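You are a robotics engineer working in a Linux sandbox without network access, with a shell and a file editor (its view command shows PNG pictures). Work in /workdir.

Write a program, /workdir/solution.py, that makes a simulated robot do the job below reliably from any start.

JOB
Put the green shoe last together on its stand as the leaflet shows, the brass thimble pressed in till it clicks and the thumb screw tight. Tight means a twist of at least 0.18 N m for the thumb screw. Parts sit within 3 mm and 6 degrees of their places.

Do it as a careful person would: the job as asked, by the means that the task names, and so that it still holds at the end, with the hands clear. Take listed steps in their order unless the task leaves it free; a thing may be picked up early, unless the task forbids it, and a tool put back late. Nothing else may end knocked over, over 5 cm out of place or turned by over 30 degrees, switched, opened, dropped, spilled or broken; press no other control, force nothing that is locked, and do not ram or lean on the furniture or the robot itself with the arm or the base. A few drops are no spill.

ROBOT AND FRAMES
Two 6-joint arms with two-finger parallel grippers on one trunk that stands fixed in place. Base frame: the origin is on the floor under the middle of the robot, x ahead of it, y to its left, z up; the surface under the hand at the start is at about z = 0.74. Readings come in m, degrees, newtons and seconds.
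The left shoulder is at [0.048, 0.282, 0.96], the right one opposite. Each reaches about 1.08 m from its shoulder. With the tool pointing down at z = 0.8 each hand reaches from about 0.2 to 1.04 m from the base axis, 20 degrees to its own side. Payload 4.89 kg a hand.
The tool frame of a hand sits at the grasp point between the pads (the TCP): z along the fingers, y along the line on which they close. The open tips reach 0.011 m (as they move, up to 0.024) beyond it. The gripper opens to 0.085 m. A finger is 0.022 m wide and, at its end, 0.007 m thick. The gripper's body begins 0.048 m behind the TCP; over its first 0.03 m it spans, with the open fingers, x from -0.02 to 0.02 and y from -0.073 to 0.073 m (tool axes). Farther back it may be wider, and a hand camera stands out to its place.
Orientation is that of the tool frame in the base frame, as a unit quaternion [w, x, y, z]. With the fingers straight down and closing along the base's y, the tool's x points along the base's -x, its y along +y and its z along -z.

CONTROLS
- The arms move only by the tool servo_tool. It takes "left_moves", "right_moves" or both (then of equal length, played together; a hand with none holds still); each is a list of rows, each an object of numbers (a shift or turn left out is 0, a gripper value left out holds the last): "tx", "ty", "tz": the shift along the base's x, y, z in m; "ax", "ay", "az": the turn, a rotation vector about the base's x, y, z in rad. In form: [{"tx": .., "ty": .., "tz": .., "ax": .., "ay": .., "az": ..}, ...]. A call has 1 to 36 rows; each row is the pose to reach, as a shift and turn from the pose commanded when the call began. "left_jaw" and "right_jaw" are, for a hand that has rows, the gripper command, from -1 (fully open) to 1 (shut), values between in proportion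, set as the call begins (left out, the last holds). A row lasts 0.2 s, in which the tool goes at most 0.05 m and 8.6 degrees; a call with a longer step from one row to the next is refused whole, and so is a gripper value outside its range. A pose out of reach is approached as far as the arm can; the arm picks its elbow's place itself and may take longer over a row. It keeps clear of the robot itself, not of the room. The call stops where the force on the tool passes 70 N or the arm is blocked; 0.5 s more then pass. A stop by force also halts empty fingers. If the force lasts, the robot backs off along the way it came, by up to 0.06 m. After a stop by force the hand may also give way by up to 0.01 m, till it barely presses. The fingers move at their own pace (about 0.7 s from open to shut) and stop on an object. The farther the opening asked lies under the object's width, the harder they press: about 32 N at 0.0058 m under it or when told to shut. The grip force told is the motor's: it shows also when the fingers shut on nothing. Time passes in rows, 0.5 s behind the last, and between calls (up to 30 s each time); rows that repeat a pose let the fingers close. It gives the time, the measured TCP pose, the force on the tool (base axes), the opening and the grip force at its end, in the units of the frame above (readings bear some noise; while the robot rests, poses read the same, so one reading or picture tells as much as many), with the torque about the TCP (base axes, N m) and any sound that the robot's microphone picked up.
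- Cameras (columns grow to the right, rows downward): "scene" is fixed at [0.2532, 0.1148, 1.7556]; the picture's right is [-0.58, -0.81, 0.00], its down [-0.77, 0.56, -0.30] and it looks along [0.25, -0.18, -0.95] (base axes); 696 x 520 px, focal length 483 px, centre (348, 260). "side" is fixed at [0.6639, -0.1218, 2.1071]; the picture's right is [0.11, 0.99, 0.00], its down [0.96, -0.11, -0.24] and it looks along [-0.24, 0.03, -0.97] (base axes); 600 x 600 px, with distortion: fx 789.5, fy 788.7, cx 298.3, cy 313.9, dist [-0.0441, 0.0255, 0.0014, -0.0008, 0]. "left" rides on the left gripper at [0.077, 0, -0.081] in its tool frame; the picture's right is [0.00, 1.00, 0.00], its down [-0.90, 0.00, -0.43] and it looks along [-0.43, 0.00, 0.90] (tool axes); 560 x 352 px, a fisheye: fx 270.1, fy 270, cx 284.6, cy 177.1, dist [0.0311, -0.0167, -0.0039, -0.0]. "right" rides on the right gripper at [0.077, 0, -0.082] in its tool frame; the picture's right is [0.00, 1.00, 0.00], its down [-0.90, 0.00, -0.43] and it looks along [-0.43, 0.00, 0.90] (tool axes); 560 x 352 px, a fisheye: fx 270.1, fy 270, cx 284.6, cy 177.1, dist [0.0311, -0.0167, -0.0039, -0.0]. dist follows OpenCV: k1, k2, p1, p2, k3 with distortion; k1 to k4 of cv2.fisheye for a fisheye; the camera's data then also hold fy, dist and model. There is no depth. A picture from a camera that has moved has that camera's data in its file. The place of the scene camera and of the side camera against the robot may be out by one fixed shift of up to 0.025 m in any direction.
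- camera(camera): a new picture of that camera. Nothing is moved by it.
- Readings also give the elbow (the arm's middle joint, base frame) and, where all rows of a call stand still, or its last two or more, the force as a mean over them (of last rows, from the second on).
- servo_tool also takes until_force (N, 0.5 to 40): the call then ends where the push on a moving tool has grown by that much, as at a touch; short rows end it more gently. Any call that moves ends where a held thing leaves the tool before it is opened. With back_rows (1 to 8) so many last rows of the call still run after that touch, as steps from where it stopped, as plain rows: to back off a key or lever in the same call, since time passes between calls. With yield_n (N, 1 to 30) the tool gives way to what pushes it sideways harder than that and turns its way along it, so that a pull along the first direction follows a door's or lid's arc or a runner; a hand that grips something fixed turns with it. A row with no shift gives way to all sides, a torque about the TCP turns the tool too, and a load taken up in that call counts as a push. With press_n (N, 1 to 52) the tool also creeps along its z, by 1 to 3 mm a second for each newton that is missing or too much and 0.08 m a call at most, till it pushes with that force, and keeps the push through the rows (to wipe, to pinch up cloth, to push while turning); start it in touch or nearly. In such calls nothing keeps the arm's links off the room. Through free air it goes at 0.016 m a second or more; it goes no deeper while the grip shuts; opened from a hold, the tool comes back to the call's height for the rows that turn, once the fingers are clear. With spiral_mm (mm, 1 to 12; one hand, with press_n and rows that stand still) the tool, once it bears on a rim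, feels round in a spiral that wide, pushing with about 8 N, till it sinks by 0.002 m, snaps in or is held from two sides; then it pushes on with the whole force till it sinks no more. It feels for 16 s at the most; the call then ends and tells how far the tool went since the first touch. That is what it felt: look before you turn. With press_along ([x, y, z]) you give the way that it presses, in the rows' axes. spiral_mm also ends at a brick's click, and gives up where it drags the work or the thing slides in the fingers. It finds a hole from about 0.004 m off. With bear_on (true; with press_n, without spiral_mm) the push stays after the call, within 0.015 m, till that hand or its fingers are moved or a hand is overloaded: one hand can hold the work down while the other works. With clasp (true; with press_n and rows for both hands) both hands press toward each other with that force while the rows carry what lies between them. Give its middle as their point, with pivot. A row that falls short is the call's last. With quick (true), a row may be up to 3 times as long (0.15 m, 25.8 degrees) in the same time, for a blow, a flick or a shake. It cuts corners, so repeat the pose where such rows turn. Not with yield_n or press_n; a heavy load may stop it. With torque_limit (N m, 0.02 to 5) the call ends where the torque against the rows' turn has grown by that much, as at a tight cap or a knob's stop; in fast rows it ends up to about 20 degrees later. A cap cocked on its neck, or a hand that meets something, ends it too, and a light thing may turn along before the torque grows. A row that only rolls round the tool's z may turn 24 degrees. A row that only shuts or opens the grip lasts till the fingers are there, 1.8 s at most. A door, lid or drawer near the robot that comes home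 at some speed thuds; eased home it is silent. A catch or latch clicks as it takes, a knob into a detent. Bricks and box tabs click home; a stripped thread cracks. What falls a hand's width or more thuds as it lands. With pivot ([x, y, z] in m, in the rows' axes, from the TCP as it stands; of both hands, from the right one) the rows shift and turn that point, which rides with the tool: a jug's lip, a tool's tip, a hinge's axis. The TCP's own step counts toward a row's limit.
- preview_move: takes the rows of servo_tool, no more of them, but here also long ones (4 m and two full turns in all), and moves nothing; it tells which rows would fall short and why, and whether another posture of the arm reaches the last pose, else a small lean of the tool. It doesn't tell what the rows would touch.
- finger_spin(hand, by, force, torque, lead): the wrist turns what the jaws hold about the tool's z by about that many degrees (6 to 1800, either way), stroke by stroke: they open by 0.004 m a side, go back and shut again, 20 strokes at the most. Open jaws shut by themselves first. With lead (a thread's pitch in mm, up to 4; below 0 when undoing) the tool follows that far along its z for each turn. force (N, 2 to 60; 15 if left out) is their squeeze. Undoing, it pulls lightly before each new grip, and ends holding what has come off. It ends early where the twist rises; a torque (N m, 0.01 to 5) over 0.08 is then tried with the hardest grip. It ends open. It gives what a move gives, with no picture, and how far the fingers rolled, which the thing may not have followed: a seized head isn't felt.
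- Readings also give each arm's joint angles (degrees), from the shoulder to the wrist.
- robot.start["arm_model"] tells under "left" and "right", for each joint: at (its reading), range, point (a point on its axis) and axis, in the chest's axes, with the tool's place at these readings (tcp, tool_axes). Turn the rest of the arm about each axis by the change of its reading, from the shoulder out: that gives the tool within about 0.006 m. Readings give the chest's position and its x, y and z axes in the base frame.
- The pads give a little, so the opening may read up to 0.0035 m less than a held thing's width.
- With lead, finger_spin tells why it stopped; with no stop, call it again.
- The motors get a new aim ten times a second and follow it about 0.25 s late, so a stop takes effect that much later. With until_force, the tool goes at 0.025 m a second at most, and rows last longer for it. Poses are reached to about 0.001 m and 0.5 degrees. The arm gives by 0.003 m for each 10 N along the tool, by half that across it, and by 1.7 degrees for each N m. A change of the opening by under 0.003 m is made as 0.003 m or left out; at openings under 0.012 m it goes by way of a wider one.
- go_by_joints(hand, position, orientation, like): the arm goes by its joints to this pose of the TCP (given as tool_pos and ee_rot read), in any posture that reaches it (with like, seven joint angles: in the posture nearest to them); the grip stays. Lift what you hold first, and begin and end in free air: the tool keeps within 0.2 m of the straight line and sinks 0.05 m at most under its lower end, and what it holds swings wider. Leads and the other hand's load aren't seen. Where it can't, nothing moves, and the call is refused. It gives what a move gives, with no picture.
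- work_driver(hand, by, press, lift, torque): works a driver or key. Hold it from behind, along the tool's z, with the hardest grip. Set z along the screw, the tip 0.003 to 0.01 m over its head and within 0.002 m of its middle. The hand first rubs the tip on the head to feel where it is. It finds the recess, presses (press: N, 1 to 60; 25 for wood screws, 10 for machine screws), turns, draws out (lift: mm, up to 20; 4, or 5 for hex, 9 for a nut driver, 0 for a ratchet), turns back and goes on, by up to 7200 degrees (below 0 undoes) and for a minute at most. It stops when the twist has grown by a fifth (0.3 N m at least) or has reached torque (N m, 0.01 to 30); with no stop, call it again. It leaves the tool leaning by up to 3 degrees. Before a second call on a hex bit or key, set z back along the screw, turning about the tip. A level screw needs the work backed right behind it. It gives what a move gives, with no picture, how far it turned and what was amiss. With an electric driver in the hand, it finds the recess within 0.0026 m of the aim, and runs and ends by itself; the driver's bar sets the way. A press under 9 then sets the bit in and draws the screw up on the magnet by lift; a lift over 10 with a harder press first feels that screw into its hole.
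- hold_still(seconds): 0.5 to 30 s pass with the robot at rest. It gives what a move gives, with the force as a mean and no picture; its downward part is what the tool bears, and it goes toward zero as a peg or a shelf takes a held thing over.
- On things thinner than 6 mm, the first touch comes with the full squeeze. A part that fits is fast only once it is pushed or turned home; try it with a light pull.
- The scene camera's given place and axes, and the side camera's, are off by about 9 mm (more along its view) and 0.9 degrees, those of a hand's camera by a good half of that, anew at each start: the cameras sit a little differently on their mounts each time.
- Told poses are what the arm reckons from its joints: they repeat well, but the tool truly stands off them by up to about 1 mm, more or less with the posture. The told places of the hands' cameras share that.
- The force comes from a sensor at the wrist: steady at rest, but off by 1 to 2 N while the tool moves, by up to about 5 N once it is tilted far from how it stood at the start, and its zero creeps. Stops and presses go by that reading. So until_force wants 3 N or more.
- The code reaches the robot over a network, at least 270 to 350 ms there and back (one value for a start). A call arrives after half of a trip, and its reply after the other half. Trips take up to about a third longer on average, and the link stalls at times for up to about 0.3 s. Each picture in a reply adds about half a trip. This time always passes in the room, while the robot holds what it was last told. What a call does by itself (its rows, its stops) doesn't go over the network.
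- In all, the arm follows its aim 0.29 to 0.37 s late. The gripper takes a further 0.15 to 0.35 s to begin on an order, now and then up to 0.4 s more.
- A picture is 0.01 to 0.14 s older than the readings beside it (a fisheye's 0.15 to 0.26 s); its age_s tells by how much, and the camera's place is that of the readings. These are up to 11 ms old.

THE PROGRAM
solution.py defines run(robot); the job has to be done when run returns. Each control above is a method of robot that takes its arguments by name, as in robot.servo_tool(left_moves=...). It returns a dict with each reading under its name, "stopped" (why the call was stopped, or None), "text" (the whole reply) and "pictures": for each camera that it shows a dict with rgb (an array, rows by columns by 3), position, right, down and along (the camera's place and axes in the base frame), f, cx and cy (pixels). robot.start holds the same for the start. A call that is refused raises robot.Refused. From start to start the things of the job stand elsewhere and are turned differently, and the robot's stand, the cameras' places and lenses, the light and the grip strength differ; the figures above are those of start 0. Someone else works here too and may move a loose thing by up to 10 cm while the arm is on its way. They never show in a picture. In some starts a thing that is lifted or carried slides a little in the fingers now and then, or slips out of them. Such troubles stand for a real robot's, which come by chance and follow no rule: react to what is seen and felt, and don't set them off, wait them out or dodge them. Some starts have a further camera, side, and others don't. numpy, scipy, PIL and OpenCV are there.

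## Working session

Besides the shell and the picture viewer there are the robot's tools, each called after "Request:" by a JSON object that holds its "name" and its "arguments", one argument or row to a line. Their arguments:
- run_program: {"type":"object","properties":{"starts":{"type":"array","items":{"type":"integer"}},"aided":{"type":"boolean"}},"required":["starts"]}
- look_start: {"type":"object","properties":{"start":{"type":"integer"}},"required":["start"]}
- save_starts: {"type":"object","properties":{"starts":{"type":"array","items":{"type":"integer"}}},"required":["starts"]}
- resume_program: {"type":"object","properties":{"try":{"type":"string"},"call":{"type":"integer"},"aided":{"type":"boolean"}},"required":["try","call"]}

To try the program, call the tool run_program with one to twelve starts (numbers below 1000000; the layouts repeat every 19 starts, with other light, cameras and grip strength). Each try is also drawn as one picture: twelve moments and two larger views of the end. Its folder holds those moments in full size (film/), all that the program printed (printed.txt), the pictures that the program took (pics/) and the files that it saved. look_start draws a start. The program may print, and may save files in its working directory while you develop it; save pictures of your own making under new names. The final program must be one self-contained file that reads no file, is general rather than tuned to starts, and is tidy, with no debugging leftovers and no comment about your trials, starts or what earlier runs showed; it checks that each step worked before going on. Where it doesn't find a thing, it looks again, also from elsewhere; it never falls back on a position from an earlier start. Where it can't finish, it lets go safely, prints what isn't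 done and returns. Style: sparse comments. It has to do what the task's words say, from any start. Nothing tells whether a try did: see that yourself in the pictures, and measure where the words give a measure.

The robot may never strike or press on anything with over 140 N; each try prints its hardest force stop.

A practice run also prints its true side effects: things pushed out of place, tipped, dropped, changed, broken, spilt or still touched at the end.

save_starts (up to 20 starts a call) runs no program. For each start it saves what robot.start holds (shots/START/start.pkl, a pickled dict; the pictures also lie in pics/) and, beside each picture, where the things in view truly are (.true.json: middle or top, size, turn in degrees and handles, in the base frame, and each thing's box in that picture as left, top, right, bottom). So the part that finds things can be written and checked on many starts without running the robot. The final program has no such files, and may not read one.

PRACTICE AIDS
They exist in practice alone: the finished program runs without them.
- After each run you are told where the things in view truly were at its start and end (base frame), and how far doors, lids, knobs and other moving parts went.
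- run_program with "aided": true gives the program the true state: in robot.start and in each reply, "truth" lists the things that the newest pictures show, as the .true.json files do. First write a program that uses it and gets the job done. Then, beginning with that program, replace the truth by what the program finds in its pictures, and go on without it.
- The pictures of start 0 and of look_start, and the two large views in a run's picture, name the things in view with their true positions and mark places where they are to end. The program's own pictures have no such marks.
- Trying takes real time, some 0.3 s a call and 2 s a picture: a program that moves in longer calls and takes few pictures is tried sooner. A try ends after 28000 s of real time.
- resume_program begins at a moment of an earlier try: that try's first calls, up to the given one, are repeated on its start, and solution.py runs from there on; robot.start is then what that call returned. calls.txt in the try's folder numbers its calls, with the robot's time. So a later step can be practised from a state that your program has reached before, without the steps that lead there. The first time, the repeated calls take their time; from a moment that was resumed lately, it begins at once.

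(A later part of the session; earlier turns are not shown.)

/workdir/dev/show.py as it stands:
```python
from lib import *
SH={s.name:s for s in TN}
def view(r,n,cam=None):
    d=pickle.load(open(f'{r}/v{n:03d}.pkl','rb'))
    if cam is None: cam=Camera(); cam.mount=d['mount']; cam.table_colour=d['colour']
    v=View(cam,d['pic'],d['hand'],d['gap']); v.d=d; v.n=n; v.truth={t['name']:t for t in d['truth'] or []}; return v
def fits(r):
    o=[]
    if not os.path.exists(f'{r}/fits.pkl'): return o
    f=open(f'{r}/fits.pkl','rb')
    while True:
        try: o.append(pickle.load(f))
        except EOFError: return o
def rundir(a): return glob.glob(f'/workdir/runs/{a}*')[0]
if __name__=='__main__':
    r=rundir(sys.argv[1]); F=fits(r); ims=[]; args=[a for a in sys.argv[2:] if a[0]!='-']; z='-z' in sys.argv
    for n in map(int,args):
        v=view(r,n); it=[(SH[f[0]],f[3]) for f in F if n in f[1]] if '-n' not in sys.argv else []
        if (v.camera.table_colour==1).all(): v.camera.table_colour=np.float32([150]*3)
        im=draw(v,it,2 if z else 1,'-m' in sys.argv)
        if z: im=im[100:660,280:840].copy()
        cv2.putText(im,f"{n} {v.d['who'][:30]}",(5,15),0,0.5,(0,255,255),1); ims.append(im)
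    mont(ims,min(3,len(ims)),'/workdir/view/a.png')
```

View /workdir/start0/pics/000_side.png

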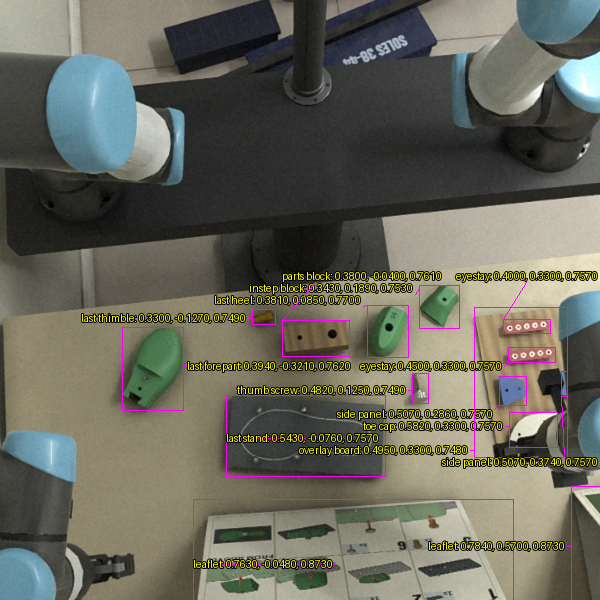

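```bash
cd /workdir; cat runs/014_start2/log.txt | cut -c1-230; cat dev/t4.py dev/t5.py dev/t6.py
```

```text
  search stand [(0.94, [461.0, -49.0])]
  line share=0.23 at [466.5 -40.4 752.9] yaw -5.2 mount [0. 0. 0. 0. 0. 0.]
  line share=0.99 at [459.7 -48.9 770. ] yaw -177.5 mount [0. 0. 0. 0. 0. 0.]
  line share=0.99 at [469.1 -45.6 759.1] yaw -178.5 mount [ 5.5  3.  14.  -0.2 -0.5  0.8]
  search forepart [(0.92, [402.0, -276.0]), (0.51, [292.0, 120.0]), (0.28, [465.0, 150.0]), (0.25, [825.0, -222.0])]
  look 12 find<take_part 
  locate forepart sure=0.91 at [ 404.1 -274.7  740.7] yaw -101.7 moved 3
  66s close_on<take_part [] ok=True off=[-0.1 -0.1  0.2] z=0.7719 F=[-0.9, -0.5, -0.2] gap=0.0552 
  look 13 take_part<fit_part 
  fit forepart take_part<fit_part share=0.86 change=[ 0.3  0.7  0.  -0.  -0.  -0.9] 
  look 14 watch_load<take_part true in hand [-53.4   5.6  10.5] tilt 1 yaw-hand -90
  fit forepart watch_load<take_part share=0.89 change=[-0.3 -0.3  0.2 -0.   0.1  0.1] 
  fit forepart watch_load<take_part share=0.89 change=[-0.3 -0.3  0.2 -0.1  0.1  0.1] 
  fit forepart watch_load<take_part share=0.89 change=[-0.3 -0.3  0.2 -0.1  0.1  0.1] 
  look 15 watch_load<fit_part true in hand [-54.8   6.5  23.6] tilt 17 yaw-hand -89
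  fit forepart watch_load<fit_part share=0.84 change=[  0.4  -2.1 -14.3 -15.9  -0.4  -0.3] 
  fit forepart watch_load<fit_part share=0.87 change=[  0.7  -2.2 -14.7 -16.4  -0.6  -0.5] 
  fit forepart watch_load<fit_part share=0.87 change=[  0.7  -2.2 -14.7 -16.4  -0.6  -0.5] 
  86s lower_home<fit_part [9] ok=False off=[0.2 0.2 4.7] z=0.7867 F=[0.5, -0.8, -2.4] gap=0.0548 
  look 16 inspect<fit_part 
  look 17 inspect<fit_part 
  fit stand inspect<fit_part share=0.98 change=[-0.  -0.3 -1.6 -0.1  0.  -0.1] on stand=[-0.  -0.3 -1.6 -0.1  0.  -0.1]
  fit forepart inspect<fit_part share=0.79 change=[ 0.2  0.3  0.  -0.1 -0.2  0.1] on stand=[ 0.1  0.6  0.8 -0.1 -0.2  0.2]
  search heel [(0.87, [309.0, 99.0]), (0.61, [426.0, -270.0]), (0.59, [369.0, -270.0]), (0.49, [492.0, 159.0])]
  look 18 find<take_part 
  locate heel sure=0.92 at [346.3 149.4 740.7] yaw -112.3 moved 63
  look 19 find<take_part 
  locate heel sure=0.93 at [345.6 150.2 741.5] yaw -111.8 moved 1
  122s close_on<take_part [] ok=True off=[0.1 0.  0.2] z=0.7835 F=[-0.3, -0.7, 0.0] gap=0.0524 
  look 20 take_part<fit_part 
  fit heel take_part<fit_part share=0.90 change=[-1.2 -0.   0.1 -0.2 -0.   0.1] 
  look 21 watch_load<take_part true in hand [ 0.6  0.1 13.4] tilt 0 yaw-hand -88
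  fit heel watch_load<take_part share=0.81 change=[ 0.   0.  -0.1 -0.2 -0.1 -0.1] 
  fit heel watch_load<take_part share=0.81 change=[ 0.   0.  -0.1 -0.2 -0.1 -0.1] 
  fit heel watch_load<take_part share=0.81 change=[ 0.   0.  -0.1 -0.2 -0.1 -0.1] 
  look 22 watch_load<fit_part true in hand [ 0.5  0.2 13.8] tilt 1 yaw-hand -88
  fit heel watch_load<fit_part share=0.76 change=[-0.2 -0.8  0.  -0.3 -0.1 -0. ] 
  fit heel watch_load<fit_part share=0.75 change=[-0.2 -0.8  0.  -0.3 -0.1 -0. ] 
  fit heel watch_load<fit_part share=0.75 change=[-0.2 -0.8  0.  -0.3 -0.1 -0. ] 
  139s lower_home<fit_part [9] ok=False off=[0.6 0.4 4.8] z=0.8018 F=[0.1, -0.3, 0.4] gap=0.0524 
  look 23 inspect<fit_part 
  look 24 inspect<fit_part 
  fit stand inspect<fit_part share=0.98 change=[ 0.1  0.3 -2.  -0.1 -0.  -0. ] on stand=[ 0.1  0.3 -2.  -0.1 -0.  -0. ]
  fit forepart inspect<fit_part share=0.78 change=[-0.1  0.2 -0.7  0.1 -0.  -0.4] on stand=[-0.1  0.5  0.2  0.  -0.2 -0.2]
  fit heel inspect<fit_part share=0.64 change=[-0.7  0.3  0.3 -0.1 -0.1  0.4] on stand=[-0.2  0.5  1.1 -0.1 -0.1  0.6]
  search instep block [(0.86, [486.0, 156.0]), (0.62, [325.0, 95.0]), (0.52, [443.0, -278.0]), (0.48, [349.0, -271.0])]
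  look 25 find<take_part 
  locate instep block sure=0.92 at [483.9 154.8 740.3] yaw -19.0 moved 2
  171s close_on<take_part [] ok=True off=[0.1 0.  0.3] z=0.7639 F=[-0.3, -0.6, 0.4] gap=0.046 
  look 26 take_part<fit_part 
  fit instep block take_part<fit_part share=0.70 change=[-0.7  0.4  0.1  0.  -0.1 -0.2] 
  look 27 watch_load<take_part true in hand [-5.7  1.9 10.2] tilt 0 yaw-hand -89
  fit instep block watch_load<take_part share=0.87 change=[ 0.1 -0.6  1.   0.3 -0.1  0.2] 
  fit instep block watch_load<take_part share=0.86 change=[ 0.1 -0.6  1.   0.3 -0.1  0.2] 
  fit instep block watch_load<take_part share=0.85 change=[ 0.1 -0.6  0.9  0.3 -0.1  0.2] 
  look 28 watch_load<fit_part true in hand [-6.4  3.  10.5] tilt 0 yaw-hand -89
  fit instep block watch_load<fit_part share=0.73 change=[-0.9 -0.  -0.4  0.3 -0.5  0.2] 
  fit instep block watch_load<fit_part share=0.61 change=[-0.8  0.3 -2.  -2.9 -0.7 -0.2] 
  fit instep block watch_load<fit_part share=0.61 change=[-0.7  0.3 -2.  -2.9 -0.8 -0.2] 
  188s lower_home<fit_part [9] ok=False off=[-0.1 -0.1 28.4] z=0.8393 F=[-0.1, -1.0, 0.6] gap=0.0456 
  look 29 watch_load<lower_home true in hand [-7.6  2.1 10.2] tilt 5 yaw-hand -88
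  fit instep block watch_load<lower_home share=0.52 change=[ 0.1  0.5  0.4 -3.9  0.2  0.1] 
  fit instep block watch_load<lower_home share=0.50 change=[ 0.1  0.5  0.4 -4.   0.2  0.1] 
  fit instep block watch_load<lower_home share=0.51 change=[ 0.1  0.5  0.4 -4.   0.2  0.1] 
  194s lower_home<fit_part [10] spiral ok=False off=[  0.4  -1.2 -24.1] z=0.8152 F=[-0.1, 0.1, -0.1] gap=0.0456 the right tool went since the first touch: [0.0001, -0.0013, -0.0238] stopped in row 6 (right hand): it sank and bears
  look 30 watch_load<lower_home true in hand [-6.3  2.6 11.3] tilt 0 yaw-hand -89
  fit instep block watch_load<lower_home share=0.56 change=[ 0.1  0.1 -2.4 -0.2  0.1 -0.1] 
  fit instep block watch_load<lower_home share=0.56 change=[ 0.1  0.1 -2.5 -0.2  0.1 -0.1] 
  fit instep block watch_load<lower_home share=0.56 change=[ 0.1  0.1 -2.5 -0.2  0.1 -0.1] 
  look 31 inspect<fit_part 
  look 32 inspect<fit_part 
  fit stand inspect<fit_part share=0.88 change=[ 0.  -0.2 -1.8 -0.  -0.  -0.1] on stand=[ 0.  -0.2 -1.8 -0.  -0.  -0.1]
  fit forepart inspect<fit_part share=0.81 change=[ 1.   0.   0.  -0.1  0.1  0.5] on stand=[ 0.8  0.7  0.2 -0.1 -0.1  0.4]
  fit heel inspect<fit_part share=0.70 change=[ 0.3  0.5  0.1 -0.  -0.3 -0.5] on stand=[ 0.1  1.2  1.2 -0.2 -0.4  0.2]
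  fit instep block inspect<fit_part share=0.65 change=[ 0.5  0.4 -0.1  0.   0.   0.1] on stand=[ 0.2  1.   0.7  0.   0.  -0.1]
  search thimble [(0.49, [242.0, -13.0])]
  look 39 find<take_pin 
  locate thimble sure=0.77 at [239.6 -15.3 739.9] yaw 65.6 moved 3
  lies_handy -> 0.0
  pin_grasp -> (np.float64(66.0), array([0.03, 0.02]))
  248s close_on<take_pin [] ok=True off=[0. 0. 0.] z=0.7657 F=[-0.8, -0.4, -0.2] gap=0.0208 
  look 40 take_pin<set_pin 
  255s travel<put_down [] ok=False off=[-48.7  81.9  69. ] z=0.8598 F=[-0.8, -0.2, 0.8] gap=0.0 stopped in row 18 (right hand): the held thing left the tool; the commanded pose is now the measured one stopped in row 18 (right hand
>>> Trouble: the hand was stopped: stopped in row 18 (right hand): the held thing left the tool; the commanded pose is now the measured one
  search thimble [(0.42, [364.0, -184.0])]
  look 53 find<take_pin 
  locate thimble sure=0.60 at [ 366.9 -183.7  740. ] yaw -94.4 moved 3
  lies_handy -> 0.0
  pin_grasp -> (np.float64(86.0), array([0.03, 0.02]))
  315s close_on<take_pin [] ok=True off=[-0.1  0.   0.1] z=0.7653 F=[0.2, -0.1, 0.1] gap=0.0208 
  look 54 take_pin<set_pin 
  look 55 put_down<take_pin true in hand [-13.1   0.2  16.5] tilt 82 yaw-hand 113
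  332s put_down<take_pin [4] ok=False off=[-0.2  0.1  2. ] z=0.7653 F=[1.3, 0.7, 0.4] gap=0.0208 
  look 56 find<take_pin 
  locate thimble sure=0.77 at [ 442.9 -349.6  740. ] yaw 88.1 moved 3
  lies_handy -> 1.0
  354s close_on<take_pin [] ok=True off=[0.  0.1 0.1] z=0.7669 F=[0.3, -0.3, 0.2] gap=0.0208 
  look 57 take_pin<set_pin 
  look 58 set_pin<press_thimble true in hand [ 4.6  0.2 27.5] tilt 1 yaw-hand -9
  370s set_pin<press_thimble [4] ok=False off=[-0.6  0.2 12.3] z=0.8585 F=[0.9, 0.3, -2.1] gap=0.0208 
  look 59 set_pin<press_thimble true in hand [ 5.   0.3 27.5] tilt 2 yaw-hand -9
  376s set_pin<press_thimble [8] spiral ok=False off=[  0.2  -0.7 -15.6] z=0.8429 F=[2.1, -0.3, -0.5] gap=0.0208 the right tool went since the first touch: [0.0004, -0.0008, -0.0155] stopped in row 6 (right hand): it sank and bear
  look 60 set_pin<press_thimble true in hand [ 4.1  0.1 27.6] tilt 2 yaw-hand -9
  390s head_height<g [4] ok=False off=[0.5 0.4 5.1] z=0.8521 F=[0.9, -1.0, 1.8] gap=0.0 
  head_height -> 0.0091
  392s press_thimble<attempt [12] ok=True off=[ 0.3  0.3 -0.3] z=0.8518 F=[-0.3, -1.9, 11.9] gap=0.0 
  395s press_thimble<attempt [20] ok=True off=[ 0.  -0.3 -1. ] z=0.8508 F=[-3.5, -4.1, 21.0] gap=0.0 heard: snap 
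  look 61 inspect<press_thimble 
  look 62 inspect<press_thimble 
  fit stand inspect<press_thimble share=0.99 change=[-0.2  0.1 -2.  -0.1 -0.   0.1] on stand=[-0.2  0.1 -2.  -0.1 -0.   0.1]
  fit forepart inspect<press_thimble share=0.78 change=[-0.6  0.9 -0.2 -0.   0.  -0.5] on stand=[ 0.4  1.4  0.  -0.1 -0.1 -0.2]
  fit heel inspect<press_thimble share=0.71 change=[-1.9 -0.3  0.   0.   0.1 -1.2] on stand=[-1.7  0.7  1.2 -0.1 -0.3 -1.1]
  fit instep block inspect<press_thimble share=0.70 change=[-1.   0.5 -0.3  0.  -0.  -0.2] on stand=[-0.6  1.4  0.4  0.  -0.  -0.3]
  search thumb screw [(0.41, [286.0, -173.0]), (0.29, [643.0, -12.0])]
  look 63 find<take_pin 
  locate thumb screw sure=0.69 at [ 288.4 -177.1  740. ] yaw 146.1 moved 5
  lies_handy -> 0.0
  pin_grasp -> (np.float64(-34.0), array([0.04, 0.03]))
  432s close_on<take_pin [] ok=True off=[0.  0.  0.1] z=0.7649 F=[0.3, -0.1, 0.9] gap=0.0256 
  look 64 take_pin<set_pin 
  look 65 put_down<take_pin true in hand [-19.9  -0.8  15.9] tilt 75 yaw-hand -66
  445s put_down<take_pin [4] ok=False off=[-0.4 -0.5  2.2] z=0.7651 F=[1.0, -0.3, 0.6] gap=0.0256 
  look 66 find<take_pin 
  locate thumb screw sure=0.72 at [ 437.4 -350.1  740. ] yaw 92.5 moved 3
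  lies_handy -> 1.0
  467s close_on<take_pin [] ok=True off=[0.  0.1 0.1] z=0.7683 F=[1.6, -0.8, -0.5] gap=0.0252 
  look 67 take_pin<set_pin 
  look 68 set_pin<tighten_screw true in hand [10.1  0.1 34.8] tilt 0 yaw-hand 137
  482s set_pin<tighten_screw [4] ok=False off=[ 0.6  0.3 28.2] z=0.8768 F=[1.1, -0.4, -1.6] gap=0.0252 
  look 69 set_pin<tighten_screw true in hand [10.   0.  34.4] tilt 0 yaw-hand 136
  489s set_pin<tighten_screw [8] spiral ok=False off=[ -0.9  -1.6 -27.8] z=0.8490 F=[0.4, 0.9, -1.8] gap=0.0252 the right tool went since the first touch: [-0.0009, -0.0016, -0.0277] stopped in row 6 (right hand): it sank and bear
  look 70 set_pin<tighten_screw true in hand [10.2 -0.5 34.5] tilt 0 yaw-hand 136
  501s head_height<g [4] ok=False off=[-0.1 -0.3 16.7] z=0.8637 F=[0.5, 0.4, 0.3] gap=0.0 
  head_height -> 0.0207
  508s close_on<tighten_screw [] ok=True off=[ 0.  -0.2  0.1] z=0.8528 F=[0.6, -0.8, 0.5] gap=0.0252 
  573s spin [0.4683, -0.0393, 0.8512] fingers rolled: 1020.0 strokes: 7
  637s spin [0.47, -0.0387, 0.8494] fingers rolled: 900.0 strokes: 6
  672s spin [0.4701, -0.0383, 0.8502] fingers rolled: 255.0 strokes: 4 stopped: the twist at the wrist rose to the torque asked for
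  676s travel<head_height [] ok=True off=[ 0.2 -0.4  0. ] z=0.8845 F=[1.3, 0.8, -0.4] gap=0.0 
  680s head_height<g [4] ok=False off=[-0.2  0.2 10.8] z=0.8578 F=[0.0, 0.6, 1.0] gap=0.0 
  head_height -> 0.0148
  look 71 inspect<centre_last 
  look 72 inspect<centre_last 
  fit stand inspect<centre_last share=1.00 change=[ 0.2 -0.1 -2.1 -0.1 -0.   0.1] on stand=[ 0.2 -0.1 -2.1 -0.1 -0.   0.1]
  fit forepart inspect<centre_last share=0.82 change=[-1.2  0.2 -0.  -0.   0.  -1.7] on stand=[-0.9  1.7 -0.  -0.1 -0.  -1.9]
  fit heel inspect<centre_last share=0.83 change=[-1.8 -0.   0.3  0.   0.   0. ] on stand=[-3.8  0.7  1.5 -0.1 -0.3 -1.1]
  712s close_on<centre_last [] ok=True off=[-0.1  0.   0.3] z=0.8051 F=[1.1, 0.0, 0.4] gap=0.0516 
  look 73 inspect<centre_last 
  look 74 inspect<centre_last 
  fit stand inspect<centre_last share=0.88 change=[-0.2 -0.1 -2.  -0.   0.  -0.1] on stand=[-0.2 -0.1 -2.  -0.   0.  -0.1]
  fit forepart inspect<centre_last share=0.77 change=[ 0.2 -0.2 -0.3 -0.1  0.   0.5] on stand=[-0.6  1.5 -0.3 -0.2 -0.  -1.2]
  fit heel inspect<centre_last share=0.64 change=[-2.  -0.1  0.4 -0.1  0.1  0.7] on stand=[-1.6 -0.   0.4 -0.1  0.1  0.8]
  747s close_on<centre_last [] ok=True off=[0.  0.  0.2] z=0.7997 F=[-0.7, 1.2, 0.9] gap=0.0532 
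  look 75 inspect<centre_last 
  look 76 inspect<centre_last 
  fit stand inspect<centre_last share=0.94 change=[-0.  -0.1 -1.9 -0.1 -0.   0. ] on stand=[-0.  -0.1 -1.9 -0.1 -0.   0. ]
  fit forepart inspect<centre_last share=0.79 change=[ 0.1 -1.1  0.4 -0.1  0.1  0.3] on stand=[ 0.1 -1.   0.4 -0.1  0.1  0.3]
  fit heel inspect<centre_last share=0.73 change=[ 0.6 -0.5  0.5  0.   0.1 -1.3] on stand=[-1.  -0.4  0.9 -0.   0.1 -0.5]
>>> The last is put together.
from show import *
def rect(v,pose,cx,cy,z,half=24,px=0.12):
    g=np.arange(-half,half,px); X,Y=np.meshgrid(cx+g,cy-g); P=np.stack([X,Y,0*X+z],2)*MM
    u=v.project(carry(pose,P)).astype(np.float32)
    im=np.clip(v.rgb/v.camera.table_colour*190,0,255).astype(np.uint8)[...,::-1]
    return cv2.remap(im,u[...,0],u[...,1],cv2.INTER_CUBIC).astype(np.float32)
def grid(im,cx,cy,label,half=24,px=0.12):
    im=np.clip(im,0,255).astype(np.uint8).copy()
    for x in range(-60,60,5):
        u=int(round((x-cx+half)/px))
        if 0<u<im.shape[1]: cv2.line(im,(u,0),(u,8),(0,0,255),1); cv2.putText(im,str(x),(u-8,20),0,0.35,(0,255,255),1)
        for y in range(-120,60,5):
            w=int(round((cy-y+half)/px))
            if 0<u<im.shape[1] and 0<w<im.shape[0]: im[w,u]=(0,0,255)
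    for y in range(-120,60,5):
        w=int(round((cy-y+half)/px))
        if 0<w<im.shape[0]: cv2.putText(im,str(y),(0,w+4),0,0.35,(0,255,255),1)
    cv2.putText(im,label,(30,395),0,0.45,(255,255,255),1); return im
groups={}
for r in sorted(glob.glob('/workdir/runs/01[24]*')):
    for name,ns,p0,p,q in fits(r):
        if q<0.75: continue
        for n in ns:
            v=view(r,n); w=v.d['who']; e=carry(inv(p),v.pose[:3,3]); side='toe' if e[1]>(-0.02 if name!='heel' else -0.06) else 'heel'
            if name=='forepart' and w.startswith(('inspect','take_part')) and 'heel' not in v.d['placed']: groups.setdefault(('forepart',w[:4],side),[]).append(rect(v,p,3,-17,33))
            if name=='heel' and w.startswith(('take_part','find')) and side=='toe': groups.setdefault(('heel',w[:4],side),[]).append(rect(v,p,3,-27,33))
            if name=='instep block' and w.startswith(('take_part','insp')) and 'thumb screw' not in v.d['placed']: groups.setdefault(('instep',w[:4],''),[]).append(rect(v,p,3,-17,59.6))
ims=[grid(np.mean(g,0),3,-27 if k[0]=='heel' else -17,f'{k} n={len(g)}') for k,g in sorted(groups.items())]
mont(ims,4,'/workdir/view/a.png')
from show import *
np.set_printoptions(precision=1)
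for r in sorted(glob.glob('/workdir/runs/01[24]*')):
    F=fits(r); N=len(glob.glob(r+'/v*.pkl'))
    for n in range(N):
        v=view(r,n); d=v.d
        if d['who'].startswith('inspect') and list(d['placed'])==['forepart'] and view(r,n+1).d['who'].startswith('inspect'):
            V=[v,view(r,n+1)]; S=d['stand']; p,q=_=fit(FOREPART,V,d['placed']['forepart'],(3,3,1,.3,.3,3))
            o=[]
            for w in V:
                pp,qq=fit(FOREPART,[w],p,(3,3,.1,.1,.1,3)); o.append(f"yaw{tool_yaw(w.hand):.0f} {carry(inv(p)@pp,(0.003,-0.025,0.033))*1e3-(3,-25,33)} {heading((inv(p)@pp)[:3,0]):.1f}")
            t=v.truth['last forepart']; print(r[-12:],n,'single-view slot offsets',*o,'| true',carry(inv(p),t['centre'])*1e3, wrap(t['yaw']-FOREPART.yaw(p)).round(1))
        if d['load']=='heel' and d['who'].startswith('watch_load<fit'):
            best=max([f for f in F if f[1]==[n]],key=lambda f:f[4]); t=v.truth['last heel']
            print('   heel hover',n,'handyaw',tool_yaw(v.hand).round(),'true in est frame',carry(inv(best[3]),t['centre'])*1e3,wrap(t['yaw']-HEEL.yaw(best[3])).round(1),'yaw in hand',wrap(HEEL.yaw(best[3])-tool_yaw(v.hand)).round(1))
from show import *
np.set_printoptions(precision=2)
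for r in sorted(glob.glob('/workdir/runs/01[4]*'))+glob.glob('/workdir/runs/009*'):
    d=view(r,12).d
    for name,ns in (('close',range(6,12)),('all',range(12))):
        cam=Camera(); cam.table_colour=d['colour']; V=[view(r,n,cam) for n in ns]
        cam.mount=d['mount'] if name=='all' else np.eye(4)
        p,q=fit_white_line(V,d['stand'],True); t=view(r,6).truth['last stand']
        print(r[-12:],name,f'{q:.2f}',p[:3,3]*1e3,f'{STAND.yaw(p):.2f}',t['centre'],t['yaw'],difference(cam.mount,np.eye(4))/np.repeat([MM,DEG],3))
```

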